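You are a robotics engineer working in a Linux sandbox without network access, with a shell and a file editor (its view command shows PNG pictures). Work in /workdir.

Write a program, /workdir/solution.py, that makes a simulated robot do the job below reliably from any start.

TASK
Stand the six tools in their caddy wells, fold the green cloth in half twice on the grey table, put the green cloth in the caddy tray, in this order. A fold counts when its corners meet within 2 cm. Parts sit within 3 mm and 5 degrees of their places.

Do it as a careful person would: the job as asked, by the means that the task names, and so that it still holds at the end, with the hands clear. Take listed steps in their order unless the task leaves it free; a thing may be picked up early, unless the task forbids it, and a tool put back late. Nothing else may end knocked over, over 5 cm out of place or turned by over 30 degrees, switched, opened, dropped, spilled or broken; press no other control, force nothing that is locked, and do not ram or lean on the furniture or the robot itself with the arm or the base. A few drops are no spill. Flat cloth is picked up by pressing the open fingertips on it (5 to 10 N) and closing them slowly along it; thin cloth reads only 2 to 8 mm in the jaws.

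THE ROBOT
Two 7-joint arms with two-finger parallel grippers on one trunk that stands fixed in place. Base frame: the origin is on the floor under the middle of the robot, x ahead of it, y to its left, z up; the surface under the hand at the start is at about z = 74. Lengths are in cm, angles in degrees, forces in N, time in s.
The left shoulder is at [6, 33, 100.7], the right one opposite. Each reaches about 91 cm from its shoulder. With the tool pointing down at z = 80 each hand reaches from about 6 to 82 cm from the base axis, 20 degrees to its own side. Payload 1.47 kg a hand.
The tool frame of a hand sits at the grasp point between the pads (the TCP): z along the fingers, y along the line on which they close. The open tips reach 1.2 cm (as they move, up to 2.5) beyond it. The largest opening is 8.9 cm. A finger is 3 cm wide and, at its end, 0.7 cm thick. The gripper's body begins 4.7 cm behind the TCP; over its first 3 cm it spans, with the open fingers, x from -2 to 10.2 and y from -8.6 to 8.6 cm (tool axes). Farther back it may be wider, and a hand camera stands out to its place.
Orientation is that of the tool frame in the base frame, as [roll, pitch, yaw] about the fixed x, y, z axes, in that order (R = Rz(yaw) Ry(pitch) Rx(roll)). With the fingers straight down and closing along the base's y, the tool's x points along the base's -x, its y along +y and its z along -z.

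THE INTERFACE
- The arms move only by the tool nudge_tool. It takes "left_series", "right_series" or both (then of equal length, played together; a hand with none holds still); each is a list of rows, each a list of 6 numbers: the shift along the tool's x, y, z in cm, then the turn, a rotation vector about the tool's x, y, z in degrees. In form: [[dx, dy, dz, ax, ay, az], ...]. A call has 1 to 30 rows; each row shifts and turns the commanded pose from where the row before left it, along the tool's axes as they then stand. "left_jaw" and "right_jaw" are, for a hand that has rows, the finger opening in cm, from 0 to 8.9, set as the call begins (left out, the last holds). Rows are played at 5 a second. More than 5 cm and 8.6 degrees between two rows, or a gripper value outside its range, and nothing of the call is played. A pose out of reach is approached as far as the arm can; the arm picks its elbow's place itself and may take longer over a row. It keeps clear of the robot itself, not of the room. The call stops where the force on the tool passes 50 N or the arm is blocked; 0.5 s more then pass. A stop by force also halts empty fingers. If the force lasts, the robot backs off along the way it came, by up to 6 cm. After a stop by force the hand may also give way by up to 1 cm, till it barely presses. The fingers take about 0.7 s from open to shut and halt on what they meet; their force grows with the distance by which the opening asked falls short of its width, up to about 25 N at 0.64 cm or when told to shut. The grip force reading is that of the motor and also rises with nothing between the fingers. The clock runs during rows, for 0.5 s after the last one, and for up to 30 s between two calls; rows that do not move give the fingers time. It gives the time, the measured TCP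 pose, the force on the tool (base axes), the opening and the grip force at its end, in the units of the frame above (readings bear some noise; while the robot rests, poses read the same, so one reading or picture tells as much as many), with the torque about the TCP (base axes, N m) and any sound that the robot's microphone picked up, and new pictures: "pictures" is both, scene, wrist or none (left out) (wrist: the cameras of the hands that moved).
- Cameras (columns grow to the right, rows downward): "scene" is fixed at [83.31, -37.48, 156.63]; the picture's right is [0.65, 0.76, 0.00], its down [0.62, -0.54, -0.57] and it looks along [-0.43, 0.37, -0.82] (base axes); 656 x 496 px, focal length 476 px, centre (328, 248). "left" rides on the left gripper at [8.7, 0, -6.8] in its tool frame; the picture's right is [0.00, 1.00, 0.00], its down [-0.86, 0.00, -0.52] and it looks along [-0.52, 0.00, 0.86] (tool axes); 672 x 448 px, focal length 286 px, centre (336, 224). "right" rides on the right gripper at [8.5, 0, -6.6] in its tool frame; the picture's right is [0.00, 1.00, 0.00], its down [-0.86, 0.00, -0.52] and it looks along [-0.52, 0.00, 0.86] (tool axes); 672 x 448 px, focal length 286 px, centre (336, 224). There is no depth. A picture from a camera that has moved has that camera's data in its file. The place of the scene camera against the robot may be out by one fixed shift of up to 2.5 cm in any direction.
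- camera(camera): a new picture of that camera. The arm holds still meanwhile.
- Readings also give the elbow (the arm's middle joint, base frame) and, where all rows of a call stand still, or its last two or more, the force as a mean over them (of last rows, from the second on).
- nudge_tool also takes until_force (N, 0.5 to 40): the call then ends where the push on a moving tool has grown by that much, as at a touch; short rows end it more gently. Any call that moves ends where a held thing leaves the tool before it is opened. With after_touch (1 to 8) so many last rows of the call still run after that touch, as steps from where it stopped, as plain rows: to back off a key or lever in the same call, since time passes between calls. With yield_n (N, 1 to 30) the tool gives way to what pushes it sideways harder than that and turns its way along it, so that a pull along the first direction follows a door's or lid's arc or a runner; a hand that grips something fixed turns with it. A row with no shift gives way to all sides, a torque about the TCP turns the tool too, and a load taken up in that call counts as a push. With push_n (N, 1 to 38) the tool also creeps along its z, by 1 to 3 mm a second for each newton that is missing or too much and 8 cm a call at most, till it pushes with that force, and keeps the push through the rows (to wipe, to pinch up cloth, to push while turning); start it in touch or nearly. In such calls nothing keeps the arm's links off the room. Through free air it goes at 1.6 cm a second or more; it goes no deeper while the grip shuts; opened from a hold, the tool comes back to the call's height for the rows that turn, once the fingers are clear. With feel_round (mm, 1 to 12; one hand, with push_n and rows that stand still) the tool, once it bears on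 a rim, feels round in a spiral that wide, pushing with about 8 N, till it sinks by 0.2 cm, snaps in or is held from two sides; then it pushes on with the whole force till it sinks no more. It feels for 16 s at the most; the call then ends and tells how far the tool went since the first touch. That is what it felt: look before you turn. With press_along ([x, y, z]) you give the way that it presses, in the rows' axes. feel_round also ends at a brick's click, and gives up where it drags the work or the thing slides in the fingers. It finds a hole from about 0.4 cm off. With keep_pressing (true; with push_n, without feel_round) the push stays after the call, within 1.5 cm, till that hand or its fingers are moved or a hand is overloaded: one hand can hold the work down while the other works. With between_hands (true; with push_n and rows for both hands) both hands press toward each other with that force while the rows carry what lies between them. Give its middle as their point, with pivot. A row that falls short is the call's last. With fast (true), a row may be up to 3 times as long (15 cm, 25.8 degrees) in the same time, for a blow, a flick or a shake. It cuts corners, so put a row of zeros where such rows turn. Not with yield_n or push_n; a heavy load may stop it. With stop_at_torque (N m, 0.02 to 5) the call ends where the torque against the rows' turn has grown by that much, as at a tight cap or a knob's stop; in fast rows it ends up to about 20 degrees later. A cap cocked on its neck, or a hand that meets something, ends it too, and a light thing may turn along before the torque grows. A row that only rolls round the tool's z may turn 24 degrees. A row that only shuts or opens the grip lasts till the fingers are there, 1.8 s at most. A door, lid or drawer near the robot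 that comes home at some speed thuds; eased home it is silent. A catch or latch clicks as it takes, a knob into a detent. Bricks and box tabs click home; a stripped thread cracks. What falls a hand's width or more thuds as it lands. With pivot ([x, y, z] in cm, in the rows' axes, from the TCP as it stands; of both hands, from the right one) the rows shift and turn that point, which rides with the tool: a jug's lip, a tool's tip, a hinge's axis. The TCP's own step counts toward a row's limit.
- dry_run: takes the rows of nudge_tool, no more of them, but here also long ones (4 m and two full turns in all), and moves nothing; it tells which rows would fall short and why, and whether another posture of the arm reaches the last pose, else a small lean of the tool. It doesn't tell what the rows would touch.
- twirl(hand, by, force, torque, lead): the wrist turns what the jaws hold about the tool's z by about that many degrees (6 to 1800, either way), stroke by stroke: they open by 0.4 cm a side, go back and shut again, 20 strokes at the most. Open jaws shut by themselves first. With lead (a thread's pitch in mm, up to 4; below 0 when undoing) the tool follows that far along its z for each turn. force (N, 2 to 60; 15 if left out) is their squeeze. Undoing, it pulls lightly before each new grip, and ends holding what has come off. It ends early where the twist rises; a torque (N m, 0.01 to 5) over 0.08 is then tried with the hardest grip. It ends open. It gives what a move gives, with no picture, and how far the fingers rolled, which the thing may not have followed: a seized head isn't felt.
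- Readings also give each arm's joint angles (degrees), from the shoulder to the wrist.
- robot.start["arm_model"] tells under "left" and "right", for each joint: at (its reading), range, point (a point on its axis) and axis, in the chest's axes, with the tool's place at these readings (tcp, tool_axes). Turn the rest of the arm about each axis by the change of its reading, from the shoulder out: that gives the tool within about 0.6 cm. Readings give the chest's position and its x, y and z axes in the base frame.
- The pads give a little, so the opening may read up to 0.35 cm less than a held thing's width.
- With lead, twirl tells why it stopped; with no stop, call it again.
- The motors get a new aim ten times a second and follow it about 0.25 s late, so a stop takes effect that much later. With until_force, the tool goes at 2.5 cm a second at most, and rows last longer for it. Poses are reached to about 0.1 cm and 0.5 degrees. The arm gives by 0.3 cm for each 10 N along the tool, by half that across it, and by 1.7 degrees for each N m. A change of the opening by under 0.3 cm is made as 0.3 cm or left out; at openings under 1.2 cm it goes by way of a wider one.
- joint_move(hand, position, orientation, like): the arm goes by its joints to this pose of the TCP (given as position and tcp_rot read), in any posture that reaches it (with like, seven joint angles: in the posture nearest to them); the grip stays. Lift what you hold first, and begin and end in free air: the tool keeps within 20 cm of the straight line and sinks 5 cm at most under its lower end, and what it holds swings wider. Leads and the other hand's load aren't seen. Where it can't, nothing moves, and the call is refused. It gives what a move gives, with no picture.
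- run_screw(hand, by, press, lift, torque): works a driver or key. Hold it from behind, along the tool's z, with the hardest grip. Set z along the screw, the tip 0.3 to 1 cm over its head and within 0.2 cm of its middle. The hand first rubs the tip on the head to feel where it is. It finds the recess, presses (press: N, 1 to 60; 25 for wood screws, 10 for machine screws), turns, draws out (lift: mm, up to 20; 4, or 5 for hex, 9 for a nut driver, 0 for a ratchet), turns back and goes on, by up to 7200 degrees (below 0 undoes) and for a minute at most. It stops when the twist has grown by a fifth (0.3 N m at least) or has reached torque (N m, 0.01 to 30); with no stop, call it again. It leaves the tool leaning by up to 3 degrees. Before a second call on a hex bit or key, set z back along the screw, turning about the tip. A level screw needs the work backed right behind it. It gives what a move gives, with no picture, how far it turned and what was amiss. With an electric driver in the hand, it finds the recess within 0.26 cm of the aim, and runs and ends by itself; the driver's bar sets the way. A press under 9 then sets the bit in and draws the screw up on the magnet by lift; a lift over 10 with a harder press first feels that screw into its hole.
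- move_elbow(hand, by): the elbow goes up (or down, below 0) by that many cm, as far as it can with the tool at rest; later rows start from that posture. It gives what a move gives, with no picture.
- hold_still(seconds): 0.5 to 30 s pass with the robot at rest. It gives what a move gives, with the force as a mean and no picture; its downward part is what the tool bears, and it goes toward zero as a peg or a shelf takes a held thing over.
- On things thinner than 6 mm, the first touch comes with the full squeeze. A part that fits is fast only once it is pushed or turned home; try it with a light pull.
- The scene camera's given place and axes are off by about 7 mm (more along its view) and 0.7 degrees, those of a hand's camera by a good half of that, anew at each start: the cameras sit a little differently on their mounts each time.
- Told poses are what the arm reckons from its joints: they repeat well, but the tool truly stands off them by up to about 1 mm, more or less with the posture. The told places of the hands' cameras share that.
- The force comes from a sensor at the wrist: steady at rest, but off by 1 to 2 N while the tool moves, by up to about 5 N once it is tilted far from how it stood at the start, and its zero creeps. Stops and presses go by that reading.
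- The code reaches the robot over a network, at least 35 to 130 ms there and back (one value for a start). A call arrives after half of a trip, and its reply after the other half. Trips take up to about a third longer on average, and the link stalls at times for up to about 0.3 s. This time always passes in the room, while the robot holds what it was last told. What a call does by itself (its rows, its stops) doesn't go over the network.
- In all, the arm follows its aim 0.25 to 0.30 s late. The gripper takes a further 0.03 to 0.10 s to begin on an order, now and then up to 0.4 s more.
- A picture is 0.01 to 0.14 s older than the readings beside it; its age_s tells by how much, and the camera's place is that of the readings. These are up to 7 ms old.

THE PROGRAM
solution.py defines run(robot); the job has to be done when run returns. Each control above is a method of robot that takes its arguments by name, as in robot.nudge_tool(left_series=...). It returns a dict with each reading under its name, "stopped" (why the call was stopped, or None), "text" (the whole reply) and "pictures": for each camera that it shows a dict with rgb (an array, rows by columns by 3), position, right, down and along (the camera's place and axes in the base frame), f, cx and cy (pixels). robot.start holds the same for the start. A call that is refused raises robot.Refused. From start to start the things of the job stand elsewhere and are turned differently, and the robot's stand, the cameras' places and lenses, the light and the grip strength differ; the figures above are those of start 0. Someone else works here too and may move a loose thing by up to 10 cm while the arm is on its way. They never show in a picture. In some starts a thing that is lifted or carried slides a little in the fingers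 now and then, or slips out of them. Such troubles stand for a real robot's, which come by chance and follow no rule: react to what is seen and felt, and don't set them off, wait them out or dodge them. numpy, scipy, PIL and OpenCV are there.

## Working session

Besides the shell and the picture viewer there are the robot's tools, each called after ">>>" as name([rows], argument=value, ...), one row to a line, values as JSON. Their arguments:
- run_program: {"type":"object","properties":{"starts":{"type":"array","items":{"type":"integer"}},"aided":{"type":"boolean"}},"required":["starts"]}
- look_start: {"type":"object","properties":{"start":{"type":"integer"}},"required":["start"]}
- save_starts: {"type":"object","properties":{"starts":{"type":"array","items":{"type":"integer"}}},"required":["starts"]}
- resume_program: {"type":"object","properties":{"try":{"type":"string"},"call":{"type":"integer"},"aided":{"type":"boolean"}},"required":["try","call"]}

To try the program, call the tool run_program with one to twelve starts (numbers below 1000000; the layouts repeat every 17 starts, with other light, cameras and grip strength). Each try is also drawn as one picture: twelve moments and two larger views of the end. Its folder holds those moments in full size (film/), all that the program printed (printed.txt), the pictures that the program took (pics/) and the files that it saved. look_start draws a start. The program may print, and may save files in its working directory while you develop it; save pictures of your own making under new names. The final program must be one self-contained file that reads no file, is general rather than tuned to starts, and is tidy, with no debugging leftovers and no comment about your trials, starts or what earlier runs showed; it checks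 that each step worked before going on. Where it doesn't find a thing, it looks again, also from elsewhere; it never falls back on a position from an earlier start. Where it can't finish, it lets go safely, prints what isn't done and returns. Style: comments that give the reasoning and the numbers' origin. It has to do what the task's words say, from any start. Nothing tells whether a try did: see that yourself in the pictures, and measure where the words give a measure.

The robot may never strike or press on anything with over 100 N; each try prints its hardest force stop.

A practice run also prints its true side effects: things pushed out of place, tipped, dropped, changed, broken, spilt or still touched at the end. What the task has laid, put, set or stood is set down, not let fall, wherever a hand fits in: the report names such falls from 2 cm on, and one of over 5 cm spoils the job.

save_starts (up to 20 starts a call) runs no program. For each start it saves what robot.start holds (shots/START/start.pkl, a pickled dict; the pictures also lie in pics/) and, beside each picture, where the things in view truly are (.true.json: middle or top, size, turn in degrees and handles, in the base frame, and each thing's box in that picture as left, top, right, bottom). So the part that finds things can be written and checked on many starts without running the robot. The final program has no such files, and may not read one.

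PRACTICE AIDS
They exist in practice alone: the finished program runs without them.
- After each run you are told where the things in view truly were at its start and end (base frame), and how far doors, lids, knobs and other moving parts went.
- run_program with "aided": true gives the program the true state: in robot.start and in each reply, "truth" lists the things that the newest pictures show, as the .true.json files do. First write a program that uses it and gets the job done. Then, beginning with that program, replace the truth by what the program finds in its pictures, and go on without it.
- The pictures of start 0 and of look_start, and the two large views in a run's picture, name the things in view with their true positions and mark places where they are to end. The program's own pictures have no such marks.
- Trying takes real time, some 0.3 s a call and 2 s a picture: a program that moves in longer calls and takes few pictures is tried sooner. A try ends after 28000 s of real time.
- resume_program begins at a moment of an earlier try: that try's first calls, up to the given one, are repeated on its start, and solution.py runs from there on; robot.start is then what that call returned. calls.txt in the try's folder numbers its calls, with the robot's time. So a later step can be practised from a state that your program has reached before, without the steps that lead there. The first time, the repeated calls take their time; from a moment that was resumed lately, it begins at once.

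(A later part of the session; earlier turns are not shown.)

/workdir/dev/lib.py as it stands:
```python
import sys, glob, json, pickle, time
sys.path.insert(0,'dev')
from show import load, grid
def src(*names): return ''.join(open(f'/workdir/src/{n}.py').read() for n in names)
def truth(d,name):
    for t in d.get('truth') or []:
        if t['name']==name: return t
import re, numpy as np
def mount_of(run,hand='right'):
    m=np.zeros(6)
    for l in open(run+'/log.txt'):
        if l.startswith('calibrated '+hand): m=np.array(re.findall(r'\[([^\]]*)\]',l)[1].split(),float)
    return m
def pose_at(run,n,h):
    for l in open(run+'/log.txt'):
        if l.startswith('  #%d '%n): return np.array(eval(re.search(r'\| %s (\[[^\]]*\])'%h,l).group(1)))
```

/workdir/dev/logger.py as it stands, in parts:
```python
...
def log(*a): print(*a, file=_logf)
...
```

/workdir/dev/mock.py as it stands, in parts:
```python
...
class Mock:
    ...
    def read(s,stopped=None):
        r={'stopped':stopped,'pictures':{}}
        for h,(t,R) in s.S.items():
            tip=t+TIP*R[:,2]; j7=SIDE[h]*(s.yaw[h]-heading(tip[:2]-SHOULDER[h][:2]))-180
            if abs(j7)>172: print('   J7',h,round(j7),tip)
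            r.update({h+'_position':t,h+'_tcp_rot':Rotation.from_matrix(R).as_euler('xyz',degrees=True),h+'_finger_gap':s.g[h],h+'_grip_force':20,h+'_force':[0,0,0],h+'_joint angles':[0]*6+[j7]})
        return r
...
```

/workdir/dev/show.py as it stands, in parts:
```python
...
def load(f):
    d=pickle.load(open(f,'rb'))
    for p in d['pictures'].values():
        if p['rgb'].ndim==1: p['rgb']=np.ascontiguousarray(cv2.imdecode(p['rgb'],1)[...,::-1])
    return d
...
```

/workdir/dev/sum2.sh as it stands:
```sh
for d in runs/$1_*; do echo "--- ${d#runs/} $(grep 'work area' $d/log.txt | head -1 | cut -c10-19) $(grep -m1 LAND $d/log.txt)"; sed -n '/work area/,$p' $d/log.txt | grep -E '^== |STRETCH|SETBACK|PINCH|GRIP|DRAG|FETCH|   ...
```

```bash
cd /workdir && bash dev/sum2.sh 036
```

```text
--- 036_start0  28.5 -11 
 a259#8 |lA3.5 rC2.8 [0.1 0.3] [0.3 ] (40 tips-1)
 a511#33 |lA4.2 rD2.7 [0.2 0.2] (21 side1)
 A0.5/0.5 B0.0/0.4 C1.6/1.2 D0.4/0.1 a939#52 |lD3.8 rC4.6 [0.2 0.3] (20 side-1)
 A0.4/0.4 B0.1/0.4 C0.6/0.1 D0.7/0.4 a984#71 |[0.2 0.3] ** hang 0.2 MEET [1.1, 1.3, 30.5, 31.0, 31.1, 31.6] [[1.5, 29.9, -14.0], [1.1, -1.2, -14.4], [0.1, -1.7, -14.5], [0.2, 29.3, -14.0]] 86 
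 == fold1 505 [16.0 31.7 0.2] MEET [0.7,0.7,31.2,31.5,31.6,31.9] [43.1 0.1] 92 ** plain gaps 0.8 0.4 top 5.4 bottom 4.1 103 ** up6 gaps 0.8 0.4 top 10.1 bottom 8.7 105 ** hang gaps 0.9 0.4 top 29.9 bottom 29.9 107 ** hang MEET [1.1, 1.9, 2.1, 2.2, 3.3, 3.7] [[0.9, -1.6, -14.1], [-1.7, -3.2, -12.9], [-0.7, -2.5, -14.7], [0.5, -0.8, -14.7]] ** laid gaps 0.9 0.4 top 30.4 bottom 30.3 109 ** laid MEET [1.2, 1.3, 1.6, 1.8, 2.1, 3.0] 
--- 036_start1  25 -19.8 
 a186#8 |lA2.7L8 rC3.6 [0.1 0.6] [0.3 ] (22 tips1)
 a547#32 |lD3.5L28 rB3.2 [0.2 0.2] (36 tips-1)
 a592#53 |lD2.6 rC3.8 [0.2 0.2] (21 side1)
 A0.4/0.3 B0.2/0.2 C0.2/0.1 D0.5/0.6 a985#72 |[0.4 0.3] ** hang 0.2 MEET [1.5, 3.8, 29.9, 30.9, 31.4, 32.4] [[1.1, 29.3, -15.3], [-0.9, -2.0, -14.5], [-0.4, -0.6, -14.6], [2.3, 30.1, -11.8]] 87 
 == fold1 512 [16.3 31.9 0.7] MEET [1.5,3.2,30.2,31.2,31.6,32.5] [-29.4 -23.3] 93 SB:the left arm doesn't get there
 == fold1 507 [16.2 31.8 0.8] MEET [1.5,3.2,30.2,31.2,31.6,32.5] [-29.4 -23.3] 102 
--- 036_start10  25 -11 
 a206#8 |lA3.4 rC5.4 [0.0 0.7] [0.3 ] (21 tips1)
 a624#33 |lB3.5 rC4.1 [0.3 0.2] (21 side-1)
 A0.9/0.5 B2.8/1.4 C0.4/0.4 D0.5/0.3 a978#52 |lA4.0 rD3.4 [0.2 0.2] (21 side1)
 A0.4/0.4 B0.9/1.0 C0.3/0.3 D3.0/1.6 a985#71 |lB3.3 rC4.2 [0.2 0.3] (21 side-1)
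 A0.4/0.4 B2.9/1.6 C0.3/0.3 D1.6/0.3 a989#90 |lA3.7 rD1.5 [0.2 0.2] (21 side1)
 A0.4/0.4 B1.0/1.0 C0.3/0.2 D1.6/0.4 a983#109 |[0.4 0.2] ** hang 0.2 MEET [2.2, 2.7, 26.5, 28.6, 29.1, 31.2] [[0.4, 30.0, -14.5], [0.2, 27.4, -13.7], [-1.1, -1.2, -14.6], [-0.9, 0.9, -14.0]] 124 
 == fold1 503 [16.2 31.8 0.7] MEET [2.0,2.6,28.0,29.7,30.0,31.7] [33.1 -8.1] 130 ** hard gaps 0.2 0.4 top 3.9 bottom 4.0 141 ** up6 gaps 0.2 0.4 top 8.0 bottom 8.2 143 ** hang gaps 0.2 0.4 top 28.4 bottom 27.1 145 ** hang MEET [1.6, 2.5, 2.7, 2.7, 3.5, 3.9] [[0.9, -0.2, -14.0], [1.3, 1.2, -13.4], [-0.8, -1.7, -15.0], [-0.7, -1.5, -12.3]] ** laid gaps 0.3 0.3 top 29.0 bottom 28.1 147 ** laid MEET [1.0, 2.4, 2.6, 3.4, 3.8, 3.8] 
--- 036_start11  25 -11 
 a192#8 |lA3.6 rC2.7 [0.0 0.1] [0.4 0.3] (26 tips1)
 a784#32 |lA4.5 rB3.8 [0.1 0.2] [0.8 ] (21 side-1)
 A0.1/0.3 B0.5/0.4 C1.4/0.6 D1.4/1.2 a976#58 |lD2.3 rC4.4 [0.4 0.1] [0.2 ] (21 side1)
 A0.2/0.4 B0.5/0.3 C0.3/0.1 D1.7/2.0 a994#84 |lA4.2 rB4.0 [0.2 0.2] (21 side-1)
 A0.3/0.3 B0.5/0.3 C0.2/0.1 D1.4/1.8 a993#103 |lA4.5 rB4.2 [0.1 0.2] [0.2 ] (21 side-1)
 A0.2/0.3 B0.5/0.3 C0.2/0.1 D1.8/0.1 a981#129 |
--- 036_start13  25 -16.2 
 a233#8 |SB:the cloth isn't where it was
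 a223#11 |lA4.4 rC5.4 [0.0 0.5] [0.0 ] [0.6 ] (18 tips1)
 a457#42 |lB2.8 rC3.2 [0.5 0.2] (25 tips1)
 a790#60 |lA4.4 rD4.1 [0.0 0.3] [0.2 ] (21 side-1)
 A0.4/0.1 B0.2/0.0 C0.3/0.0 D0.4/0.3 a985#86 |[0.2 0.4] ** hang 0.2 MEET [1.2, 1.3, 30.5, 30.6, 30.8, 30.9] [[2.4, 29.4, -14.0], [3.3, 29.4, -13.2], [1.4, -1.4, -14.3], [0.2, -1.0, -14.6]] 101 
 == fold1 486 [16.1 31.5 1.6] MEET [0.5,0.7,31.4,31.5,31.7,31.8] [-14.6 35.4] 107 ** plain gaps 0.3 0.4 top 4.4 bottom 3.7 118 ** up6 gaps 0.3 0.4 top 8.9 bottom 8.2 120 ** hang gaps 0.3 0.4 top 33.0 bottom 32.0 122 ** hang MEET [1.0, 1.8, 2.6, 3.5, 3.7, 4.3] [[1.5, -1.0, -14.7], [1.9, -1.8, -13.1], [-1.9, -0.3, -14.4], [-1.1, -0.7, -14.9]] ** laid gaps 0.3 0.4 top 32.8 bottom 32.1 124 ** laid MEET [0.5, 0.9, 1.0, 1.5, 2.0, 2.1] 
 == fold2 263 [16.5 16.4 1.1] MEET [0.3,0.8,0.9,1.3,1.8,2.0] [-11.7 31.3 ] 129 
--- 036_start15  25 -11 
 a263#8 |lB5.0 rC3.1 [0.2 0.2] (33 tips-1)
 a562#27 |lA4.8 rB3.5 [0.6 0.2] (20 side1)
 A0.6/0.3 B0.7/0.5 C0.4/0.3 D0.4/0.4 a960#46 |lD3.3 rC4.5 [0.2 0.2] (21 side-1)
 A0.6/0.4 B0.7/0.5 C0.3/0.2 D0.3/0.3 a997#65 |[0.2 0.2] ** hang 0.2 MEET [2.0, 3.7, 30.3, 30.7, 31.3, 31.8] [[1.2, 29.1, -13.9], [-0.1, -1.6, -12.8], [-2.0, -1.0, -15.9], [-0.5, 30.2, -14.0]] 80 
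 == fold1 514 [16.6 31.7 0.6] MEET [1.7,3.4,30.3,31.3,31.6,32.6] [36.9 26.2] 86 ** left gaps 0.4 4.4 top 0.7 bottom 0.2 97 ** first gaps 0.4 0.8 top 3.8 bottom 3.3 106 ** exposed gaps 0.4 4.5 top 2.3 bottom 1.8 116 ** expose gaps 0.4 0.3 top 4.6 bottom 3.9 125 ** up6 gaps 0.4 0.3 top 9.2 bottom 8.5 127 ** hang gaps 0.3 0.3 top 33.0 bottom 31.0 129 ** hang MEET [1.8, 2.2, 2.8, 3.0, 3.5, 4.4] [[1.4, -2.5, -11.8], [-2.0, -0.7, -13.9], [-1.0, -2.6, -14.3], [0.7, -1.9, -14.4]] ** laid gaps 0.4 0.3 top 32.8 bottom 31.1 131 ** laid MEET [0.8, 1.7, 1.9, 2.1, 2.5, 2.5] 
 == fold2 262 [16.5 16.1 0.6] MEET [1.0,1.6,1.8,2.3,2.5,2.6] [34.7 23.0] 136 
--- 036_start2  25 -11 
 a239#8 |lA3.5 rC3.1 [0.2 0.6] (33 tips-1)
 a526#27 |lA4.8 rB3.4 [0.2 0.3] (20 side1)
 A0.6/0.6 B1.9/1.1 C0.2/0.3 D0.1/0.1 a962#46 |lD3.6 rC3.9 [0.2 0.2] (21 side-1)
 A0.7/0.5 B1.9/1.1 C0.3/0.3 D0.3/0.3 a990#65 |[0.2 0.2] ** hang 0.2 MEET [1.0, 2.2, 29.4, 29.6, 31.3, 31.6] [[0.5, 29.9, -13.9], [-0.7, 0.3, -13.6], [-1.3, -1.6, -14.5], [-0.4, 29.7, -14.2]] 80 
 == fold1 502 [16.1 31.6 0.6] MEET [0.6,0.9,30.9,31.0,31.8,31.9] [-38.3 -7.2] 86 ** left gaps 0.4 4.5 top 0.8 bottom 0.7 97 ** first gaps 0.4 0.9 top 3.8 bottom 3.7 106 ** plain gaps 0.4 0.9 top 4.6 bottom 4.3 120 ** hard gaps 0.4 0.3 top 6.6 bottom 5.8 134 ** up6 gaps 0.4 0.3 top 10.7 bottom 9.7 136 ** hang gaps 0.4 0.3 top 30.1 bottom 31.5 138 ** hang MEET [1.0, 1.5, 2.3, 2.7, 3.5, 3.7] [[1.4, -0.9, -13.6], [-0.8, -1.8, -10.8], [-0.8, -1.6, -13.5], [0.6, -1.3, -14.0]] ** laid gaps 0.3 0.3 top 30.2 bottom 31.7 140 ** laid MEET [0.7, 1.0, 1.0, 3.3, 4.2, 4.4] 
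 == fold2 263 [17.1 16.0 0.8] MEET [0.8,0.9,1.5,2.8,3.3,4.1] [-35.1 -5.3] 145 
--- 036_start3  25 -11 
 a242#8 |lB3.0 rC3.0 [0.6 0.6] (30 tips-1)
 a553#28 |lA7.3 rB3.1 [0.2 0.2] (27 tips1)
 a630#47 |lA3.7L22 rB3.7 [0.2 0.2] (21 side1)
 A0.2/0.3 B0.4/0.3 C0.5/0.3 D0.2/0.1 a985#66 |[0.8 0.2] ** hang 0.2 MEET [1.6, 2.1, 30.0, 31.0, 31.1, 32.2] [[0.3, 30.5, -13.4], [-0.6, -0.6, -14.4], [-1.8, -1.6, -14.1], [-1.2, 29.4, -14.3]] 81 
 == fold1 506 [15.8 32.2 0.9 ] MEET [1.0,1.4,30.5,31.4,31.6,32.5] [-31.7 6.1] 87 ** exposed gaps 4.4 4.4 top 0.5 bottom 0.2 94 ** expose gaps 0.2 0.8 top 5.2 bottom 2.1 103 ** first gaps 0.2 0.9 top 6.0 bottom 2.1 117 ** wide gaps 0.2 0.4 top 10.9 bottom 3.6 133 ** up6 gaps 0.2 0.4 top 18.2 bottom 5.9 135 ** hang gaps 0.2 0.4 top 51.8 bottom 10.2 137 ** hang MEET [0.5, 0.9, 1.3, 1.6, 1.8, 2.1] [[0.4, -1.0, -12.2], [-0.7, -2.2, -11.5], [-0.1, -1.4, -13.3], [-0.0, -1.5, -12.8]] ** laid gaps 0.2 0.4 top 52.1 bottom 11.8 139 ** laid MEET [0.7, 0.9, 1.6, 1.7, 2.2, 2.8] 
--- 036_start5  25 -12.3 
 a230#8 |lD4.7 rC2.8 [0.2 0.5] (37 tips-1)
 a388#27 |lB2.4 rC3.8 [0.2 0.4] (22 side1)
 a453#46 |lB2.7L10 rC4.5 [0.4 0.4] (20 side1)
 a476#65 |lB2.5 rC5.1 [0.3 0.6] (21 side1)
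 a497#84 |lB2.4L10 rC5.1 [0.3 0.4] (21 side1)
 A0.5/0.2 B3.3/0.8 C2.7/0.3 D0.1/0.2 a876#103 |
--- 036_start6  28.0 -11 
 a228#8 |lA3.4 rC2.8 [0.0 0.2] [0.2 ] (36 tips-1)
 a584#35 |lA4.5 rB3.8 [0.2 0.2] (21 side1)
 A0.6/0.6 B0.5/0.3 C0.4/0.3 D0.2/0.2 a973#54 |[0.9 0.2] ** hang 0.2 MEET [1.8, 2.2, 29.4, 30.7, 31.1, 32.3] [[-1.0, 30.6, -12.8], [-0.4, -0.4, -14.5], [-1.7, -1.7, -14.3], [-1.9, 29.0, -14.1]] 69 
 == fold1 505 [16.0 32.0 1.0] MEET [1.5,2.1,30.0,31.4,31.7,33.0] [-28.8 23.1] 75 ** left gaps 0.3 5.9 top 1.0 bottom -0.1 86 ** wide gaps 0.3 0.4 top 9.8 bottom 1.7 97 ** up6 gaps 0.3 0.4 top 16.7 bottom 3.6 99 ** hang gaps 0.3 0.4 top 50.6 bottom 13.1 101 ** hang MEET [0.9, 0.9, 1.1, 3.7, 4.0, 4.7] [[-0.4, -1.1, -12.6], [-1.1, -1.6, -12.4], [-1.0, -0.2, -16.1], [-0.7, -1.4, -11.6]] ** laid gaps 0.3 0.4 top 50.1 bottom 13.6 103 ** laid MEET [1.2, 1.2, 1.9, 3.4, 4.2, 5.3] 
--- 036_start7  25 -11 
 a214#8 |lA3.6 rC3.1 [0.5 0.2] (38 tips-1)
 a473#28 |lA2.7 rB1.0 [0.4 0.4] (22 side1)
 A0.7/0.7 B0.3/0.1 C0.1/0.1 D0.3/0.0 a966#47 |[0.2 1.0] ** hang 1.0 MEET [0.4, 2.6, 30.2, 30.3, 30.7, 30.8] [[-0.9, 28.7, -14.2], [-1.2, 28.8, -14.0], [-1.1, -2.0, -14.3], [1.0, -1.4, -12.9]] 62 
 == fold1 499 [15.9 31.7 0.5 ] MEET [0.4,1.7,31.3,31.4,31.5,31.6] [-42.0 1.2] 68 ** hard gaps 0.6 0.5 top 5.8 bottom 2.0 79 ** plain gaps 0.3 0.4 top 7.9 bottom 1.7 93 ** up6 gaps 0.3 0.4 top 14.0 bottom 4.0 95 ** hang gaps 0.2 0.4 top 44.1 bottom 17.8 97 ** hang MEET [1.7, 1.8, 2.0, 2.3, 2.3, 2.8] [[0.5, -1.9, -12.9], [0.7, -0.5, -14.7], [-0.9, -1.7, -14.7], [-1.3, -1.6, -13.0]] ** laid gaps 0.3 0.4 top 42.9 bottom 18.4 99 ** laid MEET [1.1, 1.2, 1.7, 2.1, 2.1, 3.1] 
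--- 036_start8  25 -11 
 a249#8 |lA3.3 rC3.1 [0.2 0.2] (26 tips1)
 a626#26 |lA3.6 rB3.0 [0.2 0.0] [1.0 ] (23 side-1)
 A0.3/0.2 B0.3/0.3 C0.4/0.0 D0.5/0.2 a974#52 |[0.8 0.4] ** hang 0.2 MEET [3.1, 3.9, 28.4, 30.8, 31.1, 33.4] [[-0.7, 31.0, -13.3], [0.3, -0.0, -15.9], [0.8, -2.4, -12.9], [0.7, 28.4, -14.3]] 67 
 == fold1 522 [16.4 33. 1.5] MEET [3.5,3.8,28.7,31.2,31.9,34.2] [-35.6 4.2] 73 ** exposed gaps 4.4 4.4 top 0.4 bottom 0.4 80 ** expose gaps 0.3 0.8 top 3.9 bottom 3.5 89 ** plain gaps 0.3 0.8 top 4.5 bottom 3.9 103 ** wide gaps 0.3 0.4 top 8.5 bottom 6.3 119 ** up6 gaps 0.3 0.4 top 13.2 bottom 11.0 121 SB:the left arm doesn't get there
 == fold1 144 [16.2 9.9 1.7] MEET [1.2,1.9,2.0,2.0,3.1,3.2] [-36.7 -5.5] 134 
```

```bash
cd /workdir && python3 dev/show.py 4 0.6 036_start0:103,107,109:r 036_start0:109:l 036_start13:118,122,124,129:r 036_start2:134,138,140,145:r 036_start7:93,97,99:r 036_start7:99:l 2>&1 | tail -3
```

```text
16
```

View /workdir/viz/a.png

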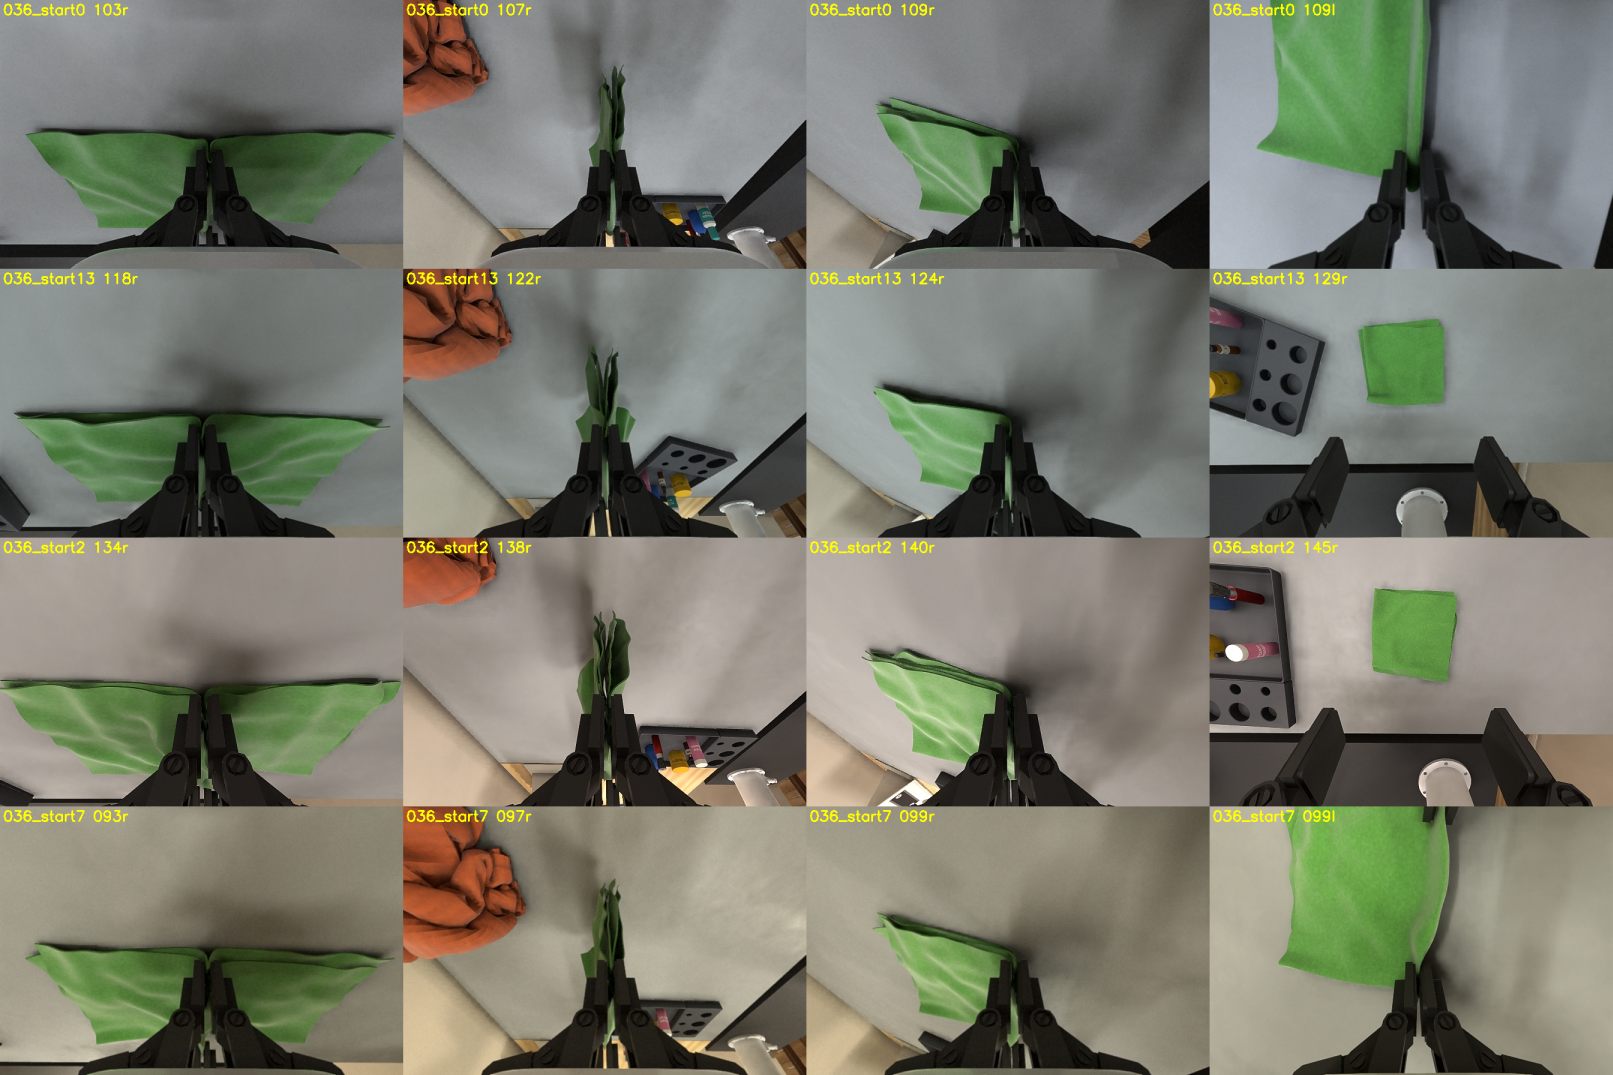

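```bash
cd /workdir && cat > dev/t_f2.py <<'EOF'
from lib import *
np.set_printoptions(precision=1,suppress=True,linewidth=220)
for run in sorted(glob.glob('runs/'+sys.argv[1])):
    L=open(run+'/log.txt').read().split('\n'); print(run)
    for l in L:
        if l.startswith(('== fold','** hang gaps','** laid gaps')):
            n=int(l.split()[-1]); f=f'{run}/r{n:03d}.pkl'
            if not glob.glob(f): continue
            d=load(f); t=truth(d,'green cloth')
            if not t: continue
            C=np.array(t['own_corners']); r=np.array(d['right_position'])
            ref=np.r_[np.median(C[:,0]),np.mean(C[:,1]),74.1] if 'fold1' in l else np.r_[r[:2],74.1] if 'laid' in l else np.r_[np.median(C[:,:2],axis=0),74.1] if 'fold2' in l else r
            print('  %-8s'%l[3:8],*['%s%s'%('ABCD'[k],'[%5.1f %5.1f %5.1f]'%tuple(C[k]-ref)) for k in range(4)], n)
EOF
cd dev && python3 - <<'EOF'
import os,sys
os.chdir('/workdir'); sys.path.insert(0,'dev'); sys.argv=['x','036_*']; exec(open('dev/t_f2.py').read())
EOF
```

```text
runs/036_start0
  fold1    A[  0.0  15.9   0.6] B[  0.1 -15.6   0.8] C[  0.0 -16.0   0.2] D[ -0.2  15.6   0.0] 92
  hang     A[  0.9  -1.2 -16.6] B[ -1.7  -2.8 -15.4] C[ -0.7  -2.1 -17.2] D[  0.5  -0.4 -17.2] 107
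  laid     A[ 14.1  -1.7   1.1] B[ 13.1  -2.8   0.0] C[ 15.0  -2.0   0.3] D[ 15.2  -0.7   0.6] 109
runs/036_start1
  fold1    A[  1.4  15.2   0.0] B[ -0.2 -16.4   0.0] C[  0.2 -15.0   0.2] D[ -1.6  16.1   0.5] 93
  fold1    A[  1.4  15.2   0.0] B[ -0.2 -16.4   0.0] C[  0.2 -15.0   0.2] D[ -1.6  16.1   0.5] 102
runs/036_start10
  fold1    A[  0.4  15.8   0.9] B[ -1.5  14.1   0.7] C[  0.0 -15.9   0.1] D[  0.0 -13.9   0.2] 130
  hang     A[  0.9   0.2 -16.5] B[  1.3   1.6 -15.9] C[ -0.8  -1.3 -17.5] D[ -0.7  -1.1 -14.8] 145
  laid     A[ 14.9  -0.2   2.8] B[ 14.8   0.7   2.3] C[ 15.1  -1.2   0.6] D[ 11.7  -0.9   0.9] 147
runs/036_start11
runs/036_start13
  fold1    A[  0.0  16.0   0.0] B[ -0.1  15.7   0.4] C[  0.0 -15.8   0.7] D[ -0.2 -15.8   0.0] 107
  hang     A[  1.4  -0.6 -17.2] B[  1.8  -1.4 -15.5] C[ -2.0   0.1 -16.9] D[ -1.2  -0.3 -17.4] 122
  laid     A[ 15.6  -0.0   0.2] B[ 14.1  -1.2   0.6] C[ 14.6   0.1   0.0] D[ 15.4   0.4   0.1] 124
  fold2    A[  0.4   0.0   0.2] B[ -1.0  -1.0   0.6] C[ -0.4   0.0   0.0] D[  0.4   0.3   0.1] 129
runs/036_start15
  fold1    A[  0.1  15.1   1.0] B[ -1.8 -16.1   0.9] C[  1.4 -15.2   0.1] D[ -0.2  16.4   0.0] 86
  hang     A[  1.4  -2.1 -14.2] B[ -2.0  -0.3 -16.3] C[ -1.0  -2.2 -16.7] D[  0.7  -1.5 -16.8] 129
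  laid     A[ 13.1  -2.1   1.5] B[ 14.1  -0.4   0.0] C[ 14.6  -2.2   0.0] D[ 15.2  -1.7   0.2] 131
  fold2    A[ -1.3  -0.2   1.7] B[ -0.3   1.2   0.0] C[  0.3  -0.5   0.1] D[  0.9   0.2   0.4] 136
runs/036_start2
  fold1    A[  0.0  15.8   0.6] B[  0.0 -15.3   0.2] C[ -0.2 -16.2   0.0] D[  0.0  15.6   0.0] 86
  hang     A[  1.4  -0.4 -16.1] B[ -0.8  -1.3 -13.3] C[ -0.8  -1.1 -16.0] D[  0.6  -0.8 -16.5] 138
  laid     A[ 14.6  -0.7   0.8] B[ 10.5  -1.5   0.8] C[ 13.8  -1.1   0.4] D[ 14.8  -1.0   0.2] 140
  fold2    A[ -0.2  -0.2   1.1] B[ -3.0  -0.3   0.8] C[  0.2   0.2   0.4] D[  1.0   0.3   0.3] 145
runs/036_start3
  fold1    A[ -2.1  16.2   0.0] B[  1.2 -15.2   0.3] C[  1.1 -16.1   0.0] D[ -1.1  15.2   0.0] 87
  hang     A[  0.4  -0.6 -14.6] B[ -0.7  -1.8 -13.9] C[ -0.1  -1.0 -15.7] D[ -0.0  -1.1 -15.2] 137
  laid     A[ 13.3  -1.7   0.2] B[ 11.6  -1.7   0.0] C[ 14.0  -0.2   0.0] D[ 13.7  -1.1   0.1] 139
runs/036_start5
runs/036_start6
  fold1    A[ -1.5  16.5   0.0] B[  0.4 -15.1   0.7] C[  0.1 -16.5   0.3] D[ -0.1  14.9   0.0] 75
  hang     A[ -0.4  -0.7 -15.1] B[ -1.1  -1.2 -14.9] C[ -1.0   0.2 -18.6] D[ -0.7  -1.0 -14.1] 101
  laid     A[ 13.6  -1.2   0.3] B[ 11.8  -1.8   0.0] C[ 16.5   0.5   0.5] D[ 12.5  -0.8   0.2] 103
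runs/036_start7
  fold1    A[  0.4  15.8   0.4] B[  0.1  15.7   0.2] C[ -0.1 -15.7   0.6] D[ -1.9 -15.7   0.6] 68
  hang     A[  0.6  -1.4 -15.3] B[  0.8  -0.0 -17.1] C[ -0.8  -1.2 -17.1] D[ -1.2  -1.1 -15.4] 97
  laid     A[ 13.7  -1.9   0.5] B[ 15.3  -0.6   0.9] C[ 14.8  -1.9   0.0] D[ 12.7  -2.1   0.0] 99
runs/036_start8
  fold1    A[ -2.4  17.1   0.0] B[  3.1 -14.3   0.2] C[  0.4 -17.0   0.1] D[ -0.5  14.2   0.2] 73
  fold1    A[ -0.1   1.9   0.0] B[  0.0  -1.2   0.0] C[ -1.8  -0.6   0.3] D[  0.1  -0.0   0.0] 134
```

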